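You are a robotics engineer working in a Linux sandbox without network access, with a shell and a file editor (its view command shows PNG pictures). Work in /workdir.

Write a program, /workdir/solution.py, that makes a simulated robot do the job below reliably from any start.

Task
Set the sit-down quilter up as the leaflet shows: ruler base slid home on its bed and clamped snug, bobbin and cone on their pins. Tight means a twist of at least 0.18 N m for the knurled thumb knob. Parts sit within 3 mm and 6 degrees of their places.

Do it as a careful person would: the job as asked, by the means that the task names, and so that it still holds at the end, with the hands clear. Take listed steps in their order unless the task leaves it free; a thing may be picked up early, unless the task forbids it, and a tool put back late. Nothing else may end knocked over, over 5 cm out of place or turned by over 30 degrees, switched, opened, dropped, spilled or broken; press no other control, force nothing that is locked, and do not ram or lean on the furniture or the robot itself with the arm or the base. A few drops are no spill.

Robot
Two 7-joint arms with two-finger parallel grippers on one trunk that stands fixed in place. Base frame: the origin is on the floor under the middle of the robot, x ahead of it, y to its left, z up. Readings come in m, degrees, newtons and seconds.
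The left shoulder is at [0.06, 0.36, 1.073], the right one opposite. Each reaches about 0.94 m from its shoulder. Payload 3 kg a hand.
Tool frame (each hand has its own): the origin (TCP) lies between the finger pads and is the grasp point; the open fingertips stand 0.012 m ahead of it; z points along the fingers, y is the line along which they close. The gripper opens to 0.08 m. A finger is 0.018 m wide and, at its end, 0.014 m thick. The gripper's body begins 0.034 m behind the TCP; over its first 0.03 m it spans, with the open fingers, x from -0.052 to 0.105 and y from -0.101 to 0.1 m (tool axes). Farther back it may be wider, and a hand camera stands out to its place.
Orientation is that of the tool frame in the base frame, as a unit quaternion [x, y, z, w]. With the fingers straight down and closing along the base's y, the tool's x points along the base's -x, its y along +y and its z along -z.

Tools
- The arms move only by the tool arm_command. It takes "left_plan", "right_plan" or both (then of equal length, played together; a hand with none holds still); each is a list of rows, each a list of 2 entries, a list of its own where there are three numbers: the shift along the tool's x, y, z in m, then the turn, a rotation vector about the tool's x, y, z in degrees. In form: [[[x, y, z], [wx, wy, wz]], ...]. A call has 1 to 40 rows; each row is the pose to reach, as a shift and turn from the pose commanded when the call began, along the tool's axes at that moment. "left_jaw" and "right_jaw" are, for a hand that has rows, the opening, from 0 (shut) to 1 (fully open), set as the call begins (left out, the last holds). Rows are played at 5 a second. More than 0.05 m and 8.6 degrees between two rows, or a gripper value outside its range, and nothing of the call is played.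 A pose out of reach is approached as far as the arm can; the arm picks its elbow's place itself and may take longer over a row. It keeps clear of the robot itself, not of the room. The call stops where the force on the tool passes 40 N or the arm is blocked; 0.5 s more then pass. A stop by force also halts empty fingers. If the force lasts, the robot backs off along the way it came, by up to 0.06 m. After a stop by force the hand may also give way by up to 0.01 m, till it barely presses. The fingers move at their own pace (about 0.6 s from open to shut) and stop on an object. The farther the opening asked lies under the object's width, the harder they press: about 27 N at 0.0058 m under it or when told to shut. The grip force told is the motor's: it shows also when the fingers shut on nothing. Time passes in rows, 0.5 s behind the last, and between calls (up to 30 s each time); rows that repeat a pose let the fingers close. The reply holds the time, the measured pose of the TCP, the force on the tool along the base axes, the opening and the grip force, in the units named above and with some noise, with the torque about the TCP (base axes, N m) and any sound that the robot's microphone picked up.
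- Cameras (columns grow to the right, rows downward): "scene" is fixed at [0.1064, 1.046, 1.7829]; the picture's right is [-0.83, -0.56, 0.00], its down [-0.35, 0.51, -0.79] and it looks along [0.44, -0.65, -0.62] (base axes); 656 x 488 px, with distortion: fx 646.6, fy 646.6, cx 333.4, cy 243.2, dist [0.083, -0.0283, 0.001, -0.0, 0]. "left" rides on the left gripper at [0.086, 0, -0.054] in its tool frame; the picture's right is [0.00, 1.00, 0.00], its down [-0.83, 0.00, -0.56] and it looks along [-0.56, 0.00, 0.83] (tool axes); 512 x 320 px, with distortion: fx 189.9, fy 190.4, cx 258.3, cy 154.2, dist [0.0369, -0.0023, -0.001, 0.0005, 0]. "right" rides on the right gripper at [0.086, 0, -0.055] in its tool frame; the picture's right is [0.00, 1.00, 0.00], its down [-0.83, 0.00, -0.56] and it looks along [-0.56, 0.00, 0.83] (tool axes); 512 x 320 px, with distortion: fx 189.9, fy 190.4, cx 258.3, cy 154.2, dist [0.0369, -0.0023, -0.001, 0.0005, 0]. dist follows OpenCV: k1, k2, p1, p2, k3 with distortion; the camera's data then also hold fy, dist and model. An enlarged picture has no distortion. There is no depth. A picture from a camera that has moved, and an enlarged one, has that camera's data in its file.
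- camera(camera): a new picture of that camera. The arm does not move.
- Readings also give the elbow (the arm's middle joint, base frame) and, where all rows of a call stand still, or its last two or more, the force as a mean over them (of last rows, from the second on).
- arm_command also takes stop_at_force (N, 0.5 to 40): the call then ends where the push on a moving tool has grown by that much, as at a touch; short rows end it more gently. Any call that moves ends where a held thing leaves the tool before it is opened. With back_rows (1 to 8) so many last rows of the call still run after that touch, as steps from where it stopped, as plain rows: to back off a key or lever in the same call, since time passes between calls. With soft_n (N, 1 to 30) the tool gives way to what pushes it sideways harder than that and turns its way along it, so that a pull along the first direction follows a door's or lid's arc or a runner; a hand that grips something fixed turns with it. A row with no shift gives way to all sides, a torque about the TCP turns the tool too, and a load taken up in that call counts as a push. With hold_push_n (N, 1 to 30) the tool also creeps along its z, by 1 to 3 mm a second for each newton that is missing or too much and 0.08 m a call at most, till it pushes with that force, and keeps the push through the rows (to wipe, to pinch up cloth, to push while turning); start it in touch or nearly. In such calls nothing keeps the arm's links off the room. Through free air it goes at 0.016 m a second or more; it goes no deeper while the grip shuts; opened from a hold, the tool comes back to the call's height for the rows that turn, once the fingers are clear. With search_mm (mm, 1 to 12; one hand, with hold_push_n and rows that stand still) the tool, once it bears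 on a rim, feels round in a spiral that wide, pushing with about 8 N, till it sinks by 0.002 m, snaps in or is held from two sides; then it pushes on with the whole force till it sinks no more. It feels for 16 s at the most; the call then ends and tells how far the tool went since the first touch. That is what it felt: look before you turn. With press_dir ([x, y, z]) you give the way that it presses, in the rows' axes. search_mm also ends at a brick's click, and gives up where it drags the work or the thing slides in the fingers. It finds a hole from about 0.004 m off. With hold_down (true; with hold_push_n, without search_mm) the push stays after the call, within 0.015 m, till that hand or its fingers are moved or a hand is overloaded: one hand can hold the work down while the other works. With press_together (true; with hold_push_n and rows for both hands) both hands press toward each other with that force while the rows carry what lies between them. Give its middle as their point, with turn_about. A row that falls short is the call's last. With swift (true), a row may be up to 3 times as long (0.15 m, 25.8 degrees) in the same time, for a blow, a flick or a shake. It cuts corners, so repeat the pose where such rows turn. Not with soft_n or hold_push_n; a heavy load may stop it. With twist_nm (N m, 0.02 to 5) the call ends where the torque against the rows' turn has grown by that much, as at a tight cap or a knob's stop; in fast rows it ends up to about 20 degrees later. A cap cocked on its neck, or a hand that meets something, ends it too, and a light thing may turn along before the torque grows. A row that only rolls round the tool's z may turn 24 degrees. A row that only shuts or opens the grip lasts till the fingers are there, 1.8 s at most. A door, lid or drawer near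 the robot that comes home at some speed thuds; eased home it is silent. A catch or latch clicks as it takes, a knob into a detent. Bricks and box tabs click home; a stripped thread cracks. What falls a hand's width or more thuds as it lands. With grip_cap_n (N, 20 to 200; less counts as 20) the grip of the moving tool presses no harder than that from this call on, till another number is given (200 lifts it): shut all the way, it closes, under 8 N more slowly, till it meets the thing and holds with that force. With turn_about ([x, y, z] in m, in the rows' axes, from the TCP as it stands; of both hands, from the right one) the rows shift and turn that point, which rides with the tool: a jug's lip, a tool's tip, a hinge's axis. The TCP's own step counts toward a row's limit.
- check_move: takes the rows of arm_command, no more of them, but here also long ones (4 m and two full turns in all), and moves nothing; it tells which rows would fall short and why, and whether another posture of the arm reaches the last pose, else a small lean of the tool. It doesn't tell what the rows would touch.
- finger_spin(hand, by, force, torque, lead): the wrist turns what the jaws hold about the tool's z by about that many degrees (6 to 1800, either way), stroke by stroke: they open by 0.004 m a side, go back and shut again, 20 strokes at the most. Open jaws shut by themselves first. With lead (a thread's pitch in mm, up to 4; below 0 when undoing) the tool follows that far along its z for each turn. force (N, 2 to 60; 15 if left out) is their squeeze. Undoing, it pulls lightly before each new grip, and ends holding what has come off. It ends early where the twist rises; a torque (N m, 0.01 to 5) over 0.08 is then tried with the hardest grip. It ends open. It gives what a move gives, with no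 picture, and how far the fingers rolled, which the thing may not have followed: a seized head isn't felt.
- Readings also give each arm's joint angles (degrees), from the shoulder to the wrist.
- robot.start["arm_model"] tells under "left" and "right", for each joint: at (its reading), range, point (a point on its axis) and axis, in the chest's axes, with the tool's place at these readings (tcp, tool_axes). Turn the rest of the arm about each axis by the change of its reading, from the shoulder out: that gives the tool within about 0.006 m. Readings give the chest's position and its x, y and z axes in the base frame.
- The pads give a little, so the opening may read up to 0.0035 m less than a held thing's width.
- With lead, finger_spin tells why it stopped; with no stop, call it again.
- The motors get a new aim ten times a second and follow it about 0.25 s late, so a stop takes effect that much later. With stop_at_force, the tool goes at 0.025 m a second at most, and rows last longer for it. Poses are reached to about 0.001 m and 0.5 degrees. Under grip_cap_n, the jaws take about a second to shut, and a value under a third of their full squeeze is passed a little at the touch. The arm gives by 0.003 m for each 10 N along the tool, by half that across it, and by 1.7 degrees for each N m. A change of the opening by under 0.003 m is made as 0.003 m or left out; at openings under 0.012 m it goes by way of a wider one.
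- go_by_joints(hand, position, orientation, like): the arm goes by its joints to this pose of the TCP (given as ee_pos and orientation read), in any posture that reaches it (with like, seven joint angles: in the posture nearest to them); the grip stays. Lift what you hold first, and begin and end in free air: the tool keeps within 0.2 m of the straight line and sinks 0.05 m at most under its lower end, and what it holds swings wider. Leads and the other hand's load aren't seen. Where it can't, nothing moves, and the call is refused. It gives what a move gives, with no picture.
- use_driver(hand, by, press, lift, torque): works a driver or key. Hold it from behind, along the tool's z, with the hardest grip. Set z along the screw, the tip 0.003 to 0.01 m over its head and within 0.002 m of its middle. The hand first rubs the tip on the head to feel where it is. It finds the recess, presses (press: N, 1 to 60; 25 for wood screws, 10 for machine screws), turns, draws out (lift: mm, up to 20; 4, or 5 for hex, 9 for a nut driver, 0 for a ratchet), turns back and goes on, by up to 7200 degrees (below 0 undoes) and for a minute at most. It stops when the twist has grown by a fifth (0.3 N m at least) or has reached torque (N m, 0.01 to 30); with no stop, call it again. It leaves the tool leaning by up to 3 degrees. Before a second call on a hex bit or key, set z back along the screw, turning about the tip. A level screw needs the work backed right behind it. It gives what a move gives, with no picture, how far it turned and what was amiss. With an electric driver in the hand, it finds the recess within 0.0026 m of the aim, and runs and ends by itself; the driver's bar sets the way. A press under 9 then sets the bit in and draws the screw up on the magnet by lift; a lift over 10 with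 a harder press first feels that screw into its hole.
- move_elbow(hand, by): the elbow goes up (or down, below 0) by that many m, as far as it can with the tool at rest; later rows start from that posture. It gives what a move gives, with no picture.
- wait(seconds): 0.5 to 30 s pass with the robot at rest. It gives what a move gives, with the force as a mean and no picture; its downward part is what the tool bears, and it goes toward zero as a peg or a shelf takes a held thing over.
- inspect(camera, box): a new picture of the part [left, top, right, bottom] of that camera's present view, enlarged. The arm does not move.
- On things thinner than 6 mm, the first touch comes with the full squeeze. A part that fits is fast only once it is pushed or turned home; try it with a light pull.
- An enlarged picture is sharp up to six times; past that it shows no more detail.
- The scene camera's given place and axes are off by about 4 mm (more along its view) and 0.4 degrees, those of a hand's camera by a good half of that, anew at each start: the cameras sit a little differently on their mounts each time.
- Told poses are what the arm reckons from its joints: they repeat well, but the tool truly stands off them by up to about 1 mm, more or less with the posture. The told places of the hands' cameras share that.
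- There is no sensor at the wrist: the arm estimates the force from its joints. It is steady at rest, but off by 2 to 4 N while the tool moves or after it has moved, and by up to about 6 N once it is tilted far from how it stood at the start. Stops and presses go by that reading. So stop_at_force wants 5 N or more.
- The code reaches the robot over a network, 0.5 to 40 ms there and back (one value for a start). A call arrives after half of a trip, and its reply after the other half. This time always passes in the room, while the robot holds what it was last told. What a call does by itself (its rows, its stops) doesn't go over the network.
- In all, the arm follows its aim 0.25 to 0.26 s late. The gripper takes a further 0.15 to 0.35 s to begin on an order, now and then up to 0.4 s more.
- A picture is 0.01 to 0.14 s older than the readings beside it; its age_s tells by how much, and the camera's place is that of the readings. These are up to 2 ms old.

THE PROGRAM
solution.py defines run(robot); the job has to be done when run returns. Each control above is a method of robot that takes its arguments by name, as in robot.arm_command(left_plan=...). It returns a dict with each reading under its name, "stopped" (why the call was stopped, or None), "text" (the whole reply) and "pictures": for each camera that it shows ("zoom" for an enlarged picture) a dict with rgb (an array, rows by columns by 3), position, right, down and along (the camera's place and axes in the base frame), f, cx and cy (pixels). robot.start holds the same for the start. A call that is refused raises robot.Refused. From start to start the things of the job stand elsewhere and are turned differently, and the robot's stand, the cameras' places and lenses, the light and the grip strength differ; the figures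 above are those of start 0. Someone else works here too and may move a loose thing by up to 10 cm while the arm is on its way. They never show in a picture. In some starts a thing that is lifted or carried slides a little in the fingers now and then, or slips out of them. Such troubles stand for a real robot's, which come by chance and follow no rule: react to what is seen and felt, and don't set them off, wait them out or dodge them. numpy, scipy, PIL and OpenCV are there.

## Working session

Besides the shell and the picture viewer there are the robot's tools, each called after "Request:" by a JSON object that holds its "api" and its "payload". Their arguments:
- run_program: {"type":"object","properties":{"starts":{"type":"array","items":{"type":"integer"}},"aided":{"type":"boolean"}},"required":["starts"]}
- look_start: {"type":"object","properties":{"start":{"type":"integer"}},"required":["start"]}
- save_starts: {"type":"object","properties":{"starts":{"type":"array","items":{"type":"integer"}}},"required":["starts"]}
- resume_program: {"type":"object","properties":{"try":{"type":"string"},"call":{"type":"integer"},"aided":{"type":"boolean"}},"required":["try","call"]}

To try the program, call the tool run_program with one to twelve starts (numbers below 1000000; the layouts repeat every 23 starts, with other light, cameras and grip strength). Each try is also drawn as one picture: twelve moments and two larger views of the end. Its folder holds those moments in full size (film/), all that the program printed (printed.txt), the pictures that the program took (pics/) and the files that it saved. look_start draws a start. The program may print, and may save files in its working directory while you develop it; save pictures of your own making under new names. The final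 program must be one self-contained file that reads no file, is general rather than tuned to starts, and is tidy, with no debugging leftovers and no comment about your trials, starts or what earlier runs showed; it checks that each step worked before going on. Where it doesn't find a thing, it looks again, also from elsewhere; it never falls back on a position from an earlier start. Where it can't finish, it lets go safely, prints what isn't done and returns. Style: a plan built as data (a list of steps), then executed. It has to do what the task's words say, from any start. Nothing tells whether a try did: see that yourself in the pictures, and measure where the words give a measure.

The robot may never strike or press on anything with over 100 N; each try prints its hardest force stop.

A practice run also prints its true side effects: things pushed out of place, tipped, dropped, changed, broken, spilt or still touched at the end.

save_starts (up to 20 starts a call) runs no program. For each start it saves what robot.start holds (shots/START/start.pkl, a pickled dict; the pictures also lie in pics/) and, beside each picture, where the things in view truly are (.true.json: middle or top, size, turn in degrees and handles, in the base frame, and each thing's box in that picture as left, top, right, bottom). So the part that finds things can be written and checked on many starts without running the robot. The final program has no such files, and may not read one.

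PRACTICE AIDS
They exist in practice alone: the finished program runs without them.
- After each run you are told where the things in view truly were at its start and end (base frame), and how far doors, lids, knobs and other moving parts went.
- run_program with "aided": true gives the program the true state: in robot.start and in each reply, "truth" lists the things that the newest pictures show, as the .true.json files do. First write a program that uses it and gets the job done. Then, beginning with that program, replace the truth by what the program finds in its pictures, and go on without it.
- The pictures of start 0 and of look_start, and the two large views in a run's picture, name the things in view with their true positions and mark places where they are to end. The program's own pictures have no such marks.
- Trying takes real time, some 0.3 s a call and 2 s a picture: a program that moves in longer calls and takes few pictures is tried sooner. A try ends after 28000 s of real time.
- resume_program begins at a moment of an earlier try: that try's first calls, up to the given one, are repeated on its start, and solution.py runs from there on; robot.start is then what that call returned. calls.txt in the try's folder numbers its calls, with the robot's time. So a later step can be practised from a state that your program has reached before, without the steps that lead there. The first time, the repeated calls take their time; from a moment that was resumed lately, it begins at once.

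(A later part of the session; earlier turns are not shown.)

```bash
cd /workdir/dev; wc -l *.py | tail -80 | grep -E " [a-k]_| sim| z1| x0| y0| g.py"; cat a_geom.py b_kin.py c_vis.py
```

```text
   423 e_move.py
    54 f_find.py
    83 g.py
   161 g_bench.py
   322 h_handle.py
   137 i_base.py
   137 j_clamp.py
   159 k_job.py
    74 sim.py
    27 x0.py
    11 y0.py
    33 z1.py
"""Set up the sit-down quilter: ruler base, clamp jaw, washer, knob, bobbin, cone."""
import collections
import heapq
import itertools

import cv2
import numpy as np
from scipy import ndimage
from scipy.spatial.transform import Rotation

# ---------------------------------------------------------------- geometry

X, Y, Z = np.eye(3)
inv = np.linalg.inv
norm = np.linalg.norm


def vec(*values):
    return np.array(values, float)


def unit(v):
    v = np.asarray(v, float)
    return v / norm(v, axis=-1, keepdims=True)


def frame(rotation=np.eye(3), origin=(0, 0, 0)):
    pose = np.eye(4)
    pose[:3, :3], pose[:3, 3] = rotation, origin
    return pose


def shift(x=0.0, y=0.0, z=0.0):
    return frame(origin=(x, y, z))


def turn(axis, degrees):
    return frame(Rotation.from_rotvec(np.asarray(axis, float) * degrees, degrees=True).as_matrix())


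def on_plane(x, y, z, yaw=0.0):
    return shift(x, y, z) @ turn(Z, yaw)


def aimed(origin, z_axis, x_hint):
    """The frame at origin with the given z axis and its x axis toward x_hint."""
    z_axis = unit(z_axis)
    x_axis = unit(x_hint - z_axis * (z_axis @ x_hint))
    return frame(np.c_[x_axis, np.cross(z_axis, x_axis), z_axis], origin)


def moved(pose, by):
    """The pose shifted along the base axes."""
    return frame(pose[:3, :3], pose[:3, 3] + by)


def apply(pose, points):
    return np.asarray(points, float) @ pose[:3, :3].T + pose[:3, 3]


def yaw_of(pose):
    return np.degrees(np.arctan2(pose[1, 0], pose[0, 0]))


def wrap(degrees):
    return (degrees + 180.0) % 360.0 - 180.0


def angle_between(a, b):
    return np.degrees(np.arccos(np.clip(unit(a) @ unit(b), -1, 1)))


def rotation_to(a, b):
    """Rotation vector (degrees, in a's axes) that takes pose a to pose b."""
    return Rotation.from_matrix(a[:3, :3].T @ b[:3, :3]).as_rotvec(degrees=True)


def apart(a, b):
    return norm(a[:3, 3] - b[:3, 3]), norm(rotation_to(a, b))


def between(a, b, step, degrees):
    """Poses on the straight way from a to b, without a."""
    way, spin = b[:3, 3] - a[:3, 3], rotation_to(a, b)
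    count = int(max(1, np.ceil(norm(way) / step), np.ceil(norm(spin) / degrees)))
    return [moved(a @ turn(spin, i / count), way * i / count) for i in range(1, count + 1)]


def swept(a, b, points, turning, long_way):
    """Poses through the points that turn about the vertical and lean over from a to b.

    turning tells between which shares of the way they do so.
    """
    x, y, z, w = Rotation.from_matrix(b[:3, :3] @ a[:3, :3].T).as_quat()
    yaw = wrap(2 * np.degrees(np.arctan2(z, w)))
    yaw -= 360 * np.sign(yaw) * long_way
    lean = rotation_to(a, turn(Z, -yaw) @ b)
    lengths = np.r_[0, np.cumsum(norm(np.diff(points, axis=0), axis=1) + 1e-9)]
    knots = np.array([(0, 0), (turning[0], 0), (turning[1], 1), (1, 1)])
    steps = np.diff(knots, axis=0) * (lengths[-1] / 0.05, np.hypot(yaw, norm(lean)) / 15)
    marks = np.r_[0, np.cumsum(np.ceil(steps.max(1)) + 1e-9)]
    shares = np.transpose([np.interp(np.arange(marks[-1]), marks, knot) for knot in knots.T])
    return [frame((turn(Z, k * yaw) @ a @ turn(lean, k))[:3, :3],
                  [np.interp(share * lengths[-1], lengths, axis) for axis in np.transpose(points)])
            for share, k in shares]


# ---------------------------------------------------------------- arm model

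UPPER_ARM, ELBOW_OFFSET, FOREARM, WRIST_OFFSET, WRIST_TO_TCP = 0.316, 0.0825, 0.384, 0.088, 0.207
LINKS = [(0, 0, 0), (0, 0, -90), (0, UPPER_ARM, 90), (ELBOW_OFFSET, 0, 90),
         (-ELBOW_OFFSET, FOREARM, -90), (0, 0, 90), (WRIST_OFFSET, WRIST_TO_TCP, 90)]
LINK_FRAMES = [turn(X, twist) @ shift(a, 0, d) for a, d, twist in LINKS]
JOINT_SIGN = vec(1, 1, 1, -1, 1, -1, 1)
JOINT_ZERO = vec(0, 0, 0, 0, 0, 180, 180)
# Balls that cover the links: link, centre in its frame, radius.
ARM_BALLS = np.array(
    [(1, 0, -0.12, 0, 0.062), (1, 0, -0.18, 0, 0.06), (2, 0, 0, -0.08, 0.06),
     (2, 0.08, 0.05, 0, 0.06), (3, 0, 0, 0.055, 0.06), (3, -0.08, 0.07, 0, 0.06),
     (4, 0, 0, -0.24, 0.058), (4, 0, 0.04, -0.18, 0.052), (4, 0, 0.08, -0.13, 0.036),
     (4, 0, 0.09, -0.08, 0.036), (4, 0, 0.082, 0, 0.052), (4, 0, 0.04, 0, 0.054),
     (5, 0, 0, 0.005, 0.052), (5, 0.045, 0, 0, 0.05), (5, 0.088, 0.04, 0, 0.048),
     (5, 0.088, 0, 0, 0.048), (5, 0.088, -0.035, 0, 0.046)])


def hand_balls(opening):
    """Balls (centre in the tool frame, radius) that cover a hand."""
    balls = [(0, y, z, r) for y in np.linspace(-0.082, 0.082, 11)
             for z, r in ((-0.053, 0.021), (-0.069, 0.021), (-0.085, 0.021))]
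    balls += [(0, 0, -0.115, 0.034), (0, 0, -0.14, 0.045)]
    balls += [(-0.04, y, z, 0.0135) for y in (-0.006, 0.006) for z in (-0.052, -0.072)]
    balls += [(0.0905, 0, -0.061, 0.021), (0.065, 0, -0.075, 0.011), (0.048, 0, -0.084, 0.011),
              (0.03, 0, -0.093, 0.011)]
    for side in (-1, 1):
        y = opening / 2
        balls += [(0, side * 0.045, -0.125, 0.03), (0, side * 0.07, -0.12, 0.022), (0, side * 0.09, -0.11, 0.012)]
        balls += [(x, side * (y + 0.007), z, 0.0068) for x in (-0.003, 0.003) for z in (0.0052, -0.003)]
        balls += [(0, side * (y + 0.012), -0.015, 0.009), (0, side * (y + 0.016), -0.028, 0.011)]
    return np.array(balls)


class Kinematics:
    """One arm. The left one is worked out as the mirror image of the right one."""

    def __init__(self, start, side):
        model = start["arm_model"][side]
        self.outward = 1 if side == "left" else -1
        self.mirror = np.diag([1.0, -self.outward, 1.0, 1.0])
        chest = frame(np.transpose(start["chest axes"]), start["chest position"])
        self.shoulder = chest @ shift(*model["point"][0])
        self.low, self.high = np.array(model["range"]).T

    def frames(self, joints):
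        """Link frames (n, 7, 4, 4), unmirrored and from the shoulder, for joint readings (n, 7)."""
        angles = np.radians(np.atleast_2d(joints) * JOINT_SIGN + JOINT_ZERO)
        spin = np.tile(np.eye(4), angles.shape + (1, 1))
        spin[..., 0, 0] = spin[..., 1, 1] = np.cos(angles)
        spin[..., 1, 0] = np.sin(angles)
        spin[..., 0, 1] = -spin[..., 1, 0]
        chain = itertools.accumulate((LINK_FRAMES[i] @ spin[:, i] for i in range(7)), np.matmul)
        return np.stack(list(chain), 1)

    def tool(self, joints):
        return self.shoulder @ self.mirror @ self.frames(joints)[:, 6] @ self.mirror

    def local(self, pose):
        return self.mirror @ inv(self.shoulder) @ pose @ self.mirror

    def balls(self, joints):
        """Centres (n, k, 3) of the arm's balls in the base frame."""
        links = (self.shoulder @ self.mirror @ self.frames(joints))[:, ARM_BALLS[:, 0].astype(int)]
        return np.einsum("nkij,kj->nki", links[..., :3, :3], ARM_BALLS[:, 1:4]) + links[..., :3, 3]

    def margin(self, joints):
        """Degrees left to the nearest joint limit or to the stretched elbow."""
        joints = np.atleast_2d(joints)
        return np.minimum(np.minimum(joints - self.low, self.high - joints).min(1), joints[:, 3] - 27)

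    def solutions(self, pose, step=6.0):
        """All postures that reach the pose, for a sweep of the last joint."""
        goal = self.local(pose)
        last = np.arange(self.low[6] + step / 2, self.high[6], step)
        angle = np.radians(last + JOINT_ZERO[6])[:, None]
        x6 = np.cos(angle) * goal[:3, 0] - np.sin(angle) * goal[:3, 1]
        z6 = np.cross(x6, -goal[:3, 2])
        wrist = goal[:3, 3] - WRIST_TO_TCP * goal[:3, 2] - WRIST_OFFSET * x6
        reach, line = norm(wrist, axis=1), unit(wrist)
        upper, lower = np.hypot(UPPER_ARM, ELBOW_OFFSET), np.hypot(FOREARM, ELBOW_OFFSET)
        flat = line - z6 * np.sum(line * z6, 1)[:, None]
        found = []
        with np.errstate(invalid="ignore"):
            at_elbow = np.arccos((upper ** 2 + lower ** 2 - reach ** 2) / (2 * upper * lower))
            bend = np.pi - at_elbow + np.arctan(ELBOW_OFFSET / UPPER_ARM) + np.arctan(ELBOW_OFFSET / FOREARM)
            lean = (np.arccos((lower ** 2 + reach ** 2 - upper ** 2) / (2 * lower * reach))
                    + np.arctan(ELBOW_OFFSET / FOREARM))
            swing = np.arccos(np.cos(lean) / norm(flat, axis=1))[:, None]
            for way, back in itertools.product((1, -1), (1, -1)):
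                z5 = np.cos(swing) * unit(flat) + way * np.sin(swing) * np.cross(z6, unit(flat))
                y3 = unit(np.cross(line, z5))
                z3 = np.cos(bend)[:, None] * z5 - np.sin(bend)[:, None] * np.cross(y3, z5)
                q1 = np.arctan2(back * z3[:, 1], back * z3[:, 0])
                y1 = np.c_[-np.sin(q1), np.cos(q1), 0 * q1]
                raw = np.c_[q1, back * np.arccos(z3[:, 2]), signed(y1, y3, z3), -bend,
                            signed(y3, -z6, z5), signed(np.cross(z5, z6), x6, z6), angle]
                joints = (np.degrees(raw) - JOINT_ZERO) * JOINT_SIGN
                found.append((joints - self.low) % 360 + self.low)
            found = np.vstack(found)
            return found[self.margin(found) > 0]

    def follow(self, joints, poses):
        """Postures (n, steps, 7) that n starting postures pass when the tool follows the poses."""
        joints = np.array(np.atleast_2d(joints), float)
        passed = []
        for pose in poses:
            goal = self.local(pose)
            for _ in range(3):
                links = self.frames(joints)
                axes, tip = links[:, :, :3, 2], links[:, 6]
                slide = np.cross(axes, tip[:, None, :3, 3] - links[:, :, :3, 3])
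                jacobian = np.concatenate([slide, 0.3 * axes], 2) * JOINT_SIGN[:, None]
                spin = 0.5 * np.cross(tip[:, :3, :3], goal[:3, :3], axis=-2).sum(-1)
                error = np.c_[goal[:3, 3] - tip[:, :3, 3], 0.3 * spin]
                square = jacobian.transpose(0, 2, 1) @ jacobian + 1e-4 * np.eye(6)
                joints += np.degrees(jacobian @ np.linalg.solve(square, error[..., None]))[..., 0]
            passed.append(joints.copy())
        return np.stack(passed, 1)


def signed(a, b, axis):
    return np.arctan2(np.sum(np.cross(a, b) * axis, -1), np.sum(a * b, -1))


# ---------------------------------------------------------------- shapes

class Block:
    """A box, or with corner = its half width a cylinder: for clearances and lines of sight."""

    def __init__(self, low, high, corner=0.0, pose=np.eye(4)):
        low, high = np.minimum(low, high), np.maximum(low, high)
        self.pose, self.half, self.corner = pose @ shift(*(low + high) / 2), (high - low) / 2, corner
        up = np.abs(self.pose[2, :3])
        extent = up @ (self.half - (corner, corner, 0)) + corner * norm(up[:2])
        self.bottom, self.top = self.pose[2, 3] - extent, self.pose[2, 3] + extent

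    def at(self, pose):
        return Block(-self.half, self.half, self.corner, pose @ self.pose)

    def distance(self, points):
        over = np.abs(apply(inv(self.pose), points)) - self.half
        flat = over[..., :2] + self.corner
        side = norm(np.maximum(flat, 0), axis=-1) + np.minimum(flat.max(-1), 0) - self.corner
        both = np.stack([side, over[..., 2]], -1)
        return norm(np.maximum(both, 0), axis=-1) + np.minimum(both.max(-1), 0)

    def hides(self, eye, points):
        start = apply(inv(self.pose), eye)
        way = apply(inv(self.pose), points) - start + 1e-12
        a, b = (-self.half - start) / way, (self.half - start) / way
        enter, leave = np.minimum(a, b).max(-1), np.maximum(a, b).min(-1)
        return (np.minimum(leave, 1) - np.maximum(enter, 0)) * norm(way, axis=-1) > 0.0002


def post(radius, bottom, top, pose=np.eye(4)):
    return Block((-radius, -radius, bottom), (radius, radius, top), radius, pose)


def prism(corners, bottom, top):
    """A solid between two rings of points; the corners go counter-clockwise."""
    return np.array([[(x, y, z) for x, y in corners] for z in (bottom, top)])


def round_solid(radius, bottom, top, top_radius=None, at=(0, 0)):
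    angles = np.linspace(0, 2 * np.pi, 48, endpoint=False)
    ring = np.c_[np.cos(angles), np.sin(angles)]
    return np.array([np.c_[ring * r + at, np.full(48, z)]
                     for r, z in ((radius, bottom), (top_radius or radius, top))])


def rounded(corners, radii):
    """The outline with its right-angled corners rounded off."""
    corners, outline = np.array(corners, float), []
    for i, radius in enumerate(np.broadcast_to(radii, len(corners))):
        back, on = unit(corners[i - 1] - corners[i]), unit(corners[(i + 1) % len(corners)] - corners[i])
        angles = np.linspace(0, np.pi / 2, 7 if radius else 1)
        outline += [corners[i] + radius * (back * (1 - np.sin(a)) + on * (1 - np.cos(a))) for a in angles]
    return outline


def rectangle(x0, y0, x1, y1):
    return [(x0, y0), (x1, y0), (x1, y1), (x0, y1)]


# ---------------------------------------------------------------- pictures

class View:
    """An undistorted picture with the pose of its camera."""

    def __init__(self, picture, pose, hiders=()):
        self.rgb = np.asarray(picture["rgb"], np.float32)
        self.f, self.centre = picture["f"], vec(picture["cx"], picture["cy"])
        self.pose, self.eye, self.hiders = pose, pose[:3, 3], list(hiders)
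        self.size = vec(*self.rgb.shape[1::-1])
        self.cache = {}

    def depth(self, points):
        return (points - self.eye) @ self.pose[:3, 2]

    def project(self, points):
        local = (points - self.eye) @ self.pose[:3, :3]
        return self.f * local[..., :2] / np.maximum(local[..., 2:], 1e-3) + self.centre

    def rays(self, pixels):
        flat = (np.asarray(pixels, float) - self.centre) / self.f
        return np.concatenate([flat, np.ones(flat.shape[:-1] + (1,))], -1) @ self.pose[:3, :3].T

    def at_height(self, pixels, z):
        rays = self.rays(pixels)
        return self.eye + rays * (z - self.eye[2]) / np.minimum(rays[..., 2:], -1e-3)

    def shows(self, points, hiders=(), border=3):
        pixels = self.project(points)
        seen = np.all((pixels > border) & (pixels < self.size - 1 - border), -1)
        for block in self.hiders + list(hiders):
            seen &= ~block.hides(self.eye, points)
        return seen

    def layer(self, tint, blur):
        """The picture, or one tint of it, smoothed."""
        key = tint, round(max(blur, 0.7), 1)
        if key not in self.cache:
            smooth = cv2.GaussianBlur(self.rgb, (0, 0), key[1])
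            self.cache[key] = smooth if tint is None else tint(*np.moveaxis(smooth + 6, -1, 0))
        return self.cache[key]

    def sample(self, tint, blur, pixels):
        pixels = np.asarray(pixels, np.float32)
        return cv2.remap(self.layer(tint, blur), pixels[..., 0], pixels[..., 1], cv2.INTER_LINEAR,
                         borderMode=cv2.BORDER_REPLICATE)


def dark(r, g, b):
    return -0.3 * np.log(r + g + b)


def bright(r, g, b):
    return -dark(r, g, b)


def busy(r, g, b):
    return 4 * np.hypot(*np.gradient(dark(r, g, b)))


def cream(r, g, b):
    return 4 * (1.6 * g - 0.6 * r - b) / (r + g + b) + 0.5 * bright(r, g, b)


def blue(r, g, b):
    return (b - r) / (r + g + b)


def unblue(r, g, b):
    return dark(r, g, b) - blue(r, g, b)


def yellow(r, g, b):
    return (3 * g - r - 2 * b) / (r + g + b) / 2


def brassy(r, g, b):
    return (r - b) / (r + g + b)


def purple(r, g, b):
    return (r + b - 2 * g) / (r + g + b)


class Outline:
    """The silhouette of some solids. The tint is stronger within it; None is any contrast."""

    def __init__(self, solids, tint, hiders=(), keep=None):
        self.solids, self.tint, self.hiders, self.keep = solids, tint, hiders, keep

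    def edges(self, pose, view, spacing):
        """Points of the outline (the thing's frame) and its outward normals in the picture."""
        eye = apply(inv(pose), view.eye)
        mask = np.zeros(view.rgb.shape[:2], np.uint8)
        starts, ends = [], []
        for low, high in self.solids:
            low_next, high_next = np.roll(low, -1, 0), np.roll(high, -1, 0)
            up = np.cross(low, low_next).sum(0)
            side = np.sum(np.cross(low_next - low, high - low) * (eye - low), 1) > 0
            for a, b, contour in ((low, low_next, side != (up @ (eye - low[0]) < 0)),
                                  (high, high_next, side != (up @ (eye - high[0]) > 0)),
                                  (low, high, side != np.roll(side, 1))):
                starts.append(a[contour])
                ends.append(b[contour])
            for face in [low, high, *np.stack([low, low_next, high_next, high], 1)]:
                corners = np.clip(view.project(apply(pose, face)), -4000, 4000)
                cv2.fillPoly(mask, [np.round(corners * 8).astype(np.int32)], 1, shift=3)
        points, normals = sample_lines(np.vstack(starts), np.vstack(ends), pose, view, spacing)
        pixels = view.project(apply(pose, points))
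        ahead, behind = (ndimage.map_coordinates(mask, (pixels + way * normals).T[::-1], order=0).astype(int)
                         for way in (2, -2))
        keep = (ahead != behind) & (self.keep(points) if self.keep else True)
        return points[keep], (normals * (behind - ahead)[:, None])[keep]


class Lines:
    """Straight edges, each as its two ends and a direction that leads away from the tint."""

    def __init__(self, lines, tint, hiders=()):
        self.lines, self.tint, self.hiders = np.array(lines, float), tint, hiders

    def edges(self, pose, view, spacing):
        found = []
        for start, end, outward in self.lines:
            points, normals = sample_lines(start[None], end[None], pose, view, spacing)
            away = view.project(apply(pose, points + 1e-4 * outward)) - view.project(apply(pose, points))
            found.append((points, normals * np.sign(np.sum(away * normals, 1))[:, None]))
        return tuple(np.vstack(part) for part in zip(*found))


def sample_lines(starts, ends, pose, view, spacing):
    way = view.project(apply(pose, ends)) - view.project(apply(pose, starts)) + 1e-9
    total = np.r_[0, np.cumsum(np.minimum(norm(way, axis=1), 1500))]
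    along = np.interp(np.arange(spacing / 2, total[-1], spacing), total, np.arange(len(total)))
    line = along.astype(int)
    points = starts[line] + (ends - starts)[line] * (along - line)[:, None]
    return points, unit(way[line])[:, ::-1] * (1, -1)


def visible_edges(feature, pose, view, spacing, hiders):
    points, normals = feature.edges(pose, view, spacing)
    seen = view.shows(apply(pose, points), [block.at(pose) for block in feature.hiders] + list(hiders))
    return points[seen], normals[seen]


def find_edges(view, tint, pixels, normals, reach):
    """For each point, how far along its normal an edge lies (pixels), and how clear it is (0 to 1)."""
    step = max(reach / 8, 0.5)
    offsets = np.arange(-round(reach / step) - 2, round(reach / step) + 3) * step
    across = normals[:, None, ::-1] * (1, -1) * max(1.5, step)
    line = pixels[:, None] + offsets[:, None] * normals[:, None]
    colour = sum(view.sample(None, step, line + k * across) for k in (-1, 0, 1)) / 3
    contrast = norm(colour[:, 2:] - colour[:, :-2], axis=-1) / (colour[:, 1:-1].mean(-1) + 40) / 4
    slope = contrast
    if tint is not None:
        strength = sum(view.sample(tint, step, line + k * across) for k in (-1, 0, 1)) / 3
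        slope = np.maximum(strength[:, :-2] - strength[:, 2:], 0)
    peak = (slope[:, 1:-1] >= slope[:, :-2]) & (slope[:, 1:-1] >= slope[:, 2:])
    best = np.argmax(peak * slope[:, 1:-1] * np.exp(-0.7 * (offsets[2:-2] / reach) ** 2), 1) + 1
    rows = np.arange(len(pixels))
    clear = np.clip(peak[rows, best - 1] * slope[rows, best] / (0.02 * min(step, 1)), 0, 1)
    if step <= 0.5:
        near = np.clip(best[:, None] + np.arange(-2, 3), 1, slope.shape[1] - 2)
        best, slope = near[rows, np.argmax(contrast[rows[:, None], near], 1)], contrast
    before, at, after = (slope[rows, best + k] for k in (-1, 0, 1))
    fraction = np.clip(0.5 * (after - before) / np.maximum(2 * at - before - after, 1e-9), -0.5, 0.5)
    return offsets[best + 1] + fraction * step, clear


def fit(features, pose, views, freedom, reach=0.004, hiders=(), about=None):
    """Refines a pose on the edges in the views.

    freedom is how far it may be off: three lengths and three angles, along and about the axes of a frame
    (upright at the pose if none is given). Returns the pose and the share of its outline that is borne out.
    """
    prior = 1 / np.maximum(np.r_[freedom[:3], np.radians(freedom[3:])], 1e-7) ** 2
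    first = carrier = shift(*pose[:3, 3]) if about is None else about
    seat, share = inv(first) @ pose, 0.0
    for scale in (1, 1, 0.6, 0.35, 0.2, 0, 0):
        slopes, errors, weights, widths = [], [], [], []
        for view, feature in itertools.product(views, features):
            points, normals = visible_edges(feature, pose, view, 4, hiders)
            if not len(points):
                continue
            world = apply(pose, points)
            width = max(2.5, scale * reach * view.f / np.median(view.depth(world)))
            pixels = view.project(world)
            error, clear = find_edges(view, feature.tint, pixels, normals, width)
            local = np.c_[normals, -np.sum(normals * (pixels - view.centre), 1) / view.f]
            pull = (local * view.f / view.depth(world)[:, None]) @ view.pose[:3, :3].T @ carrier[:3, :3]
            slopes.append(np.c_[pull, np.cross(apply(seat, points), pull)])
            errors.append(error)
            weights.append(clear)
            widths.append(np.full(len(error), width))
        if sum(map(len, errors)) < 12:
            return first @ seat, 0.0
        slopes, errors, weights, widths = map(np.concatenate, (slopes, errors, weights, widths))
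        off = np.r_[apply(inv(first), carrier[:3, 3]), np.radians(rotation_to(first, carrier))]
        change = np.zeros(6)
        for tolerance in (1.0, 0.5, 0.3, 0.25):
            weight = weights / (1 + ((errors - slopes @ change) / (tolerance * widths)) ** 2) ** 2 / widths ** 2
            change = np.linalg.solve(slopes.T * weight @ slopes + np.diag(prior),
                                     slopes.T @ (weight * errors) - prior * off)
        carrier = carrier @ shift(*change[:3]) @ turn(change[3:], np.degrees(1))
        pose = carrier @ seat
        share = np.mean(weights * (np.abs(errors - slopes @ change) < 1.3))
    return pose, share


def level(length, height=0.0, yaw=0.0, lean=0.0):
    """The freedom of a thing that stands on something."""
    return vec(length, length, height, lean, lean, yaw)


def scan(features, views, rests, offsets, width, hiders=()):
    """The best of the rest poses shifted by any of the offsets, as (score, pose)."""
    best = 0.0, rests[0]
    for rest in rests:
        total, count = np.zeros(len(offsets)), 0
        for view, feature in itertools.product(views, features):
            span = width * view.f / norm(rests[0][:3, 3] - view.eye)
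            points, normals = feature.edges(rest, view, 1.5 * span)
            world = apply(rest, points)
            seen = np.ones(len(points), bool)
            for block in [block.at(rest) for block in feature.hiders] + list(hiders):
                seen &= ~block.hides(view.eye, world)
            if not seen.any():
                continue
            pixels = view.project(world[seen] + offsets[:, None])
            inner, outer = (view.sample(feature.tint, span / 2, pixels + way * normals[seen])
                            for way in (-span, span))
            step = norm(inner - outer, axis=-1) / 600 if feature.tint is None else inner - outer
            inside = np.all((pixels > 0) & (pixels < view.size), -1)
            total, count = total + (np.tanh(step / 0.06) * inside).sum(1), count + seen.sum()
        if count and total.max() / count > best[0]:
            best = total.max() / count, moved(rest, offsets[total.argmax()])
    return best


def grid(*ranges):
    """All combinations of (first, last, step) along x, y and z."""
    return np.array(list(itertools.product(*(np.arange(a, b + 1e-9, step) for a, b, step in ranges))))


def camera_pose(picture):
    return frame(Rotation.from_matrix(np.c_[picture["right"], picture["down"], picture["along"]]).as_matrix(),
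                 picture["position"])
```

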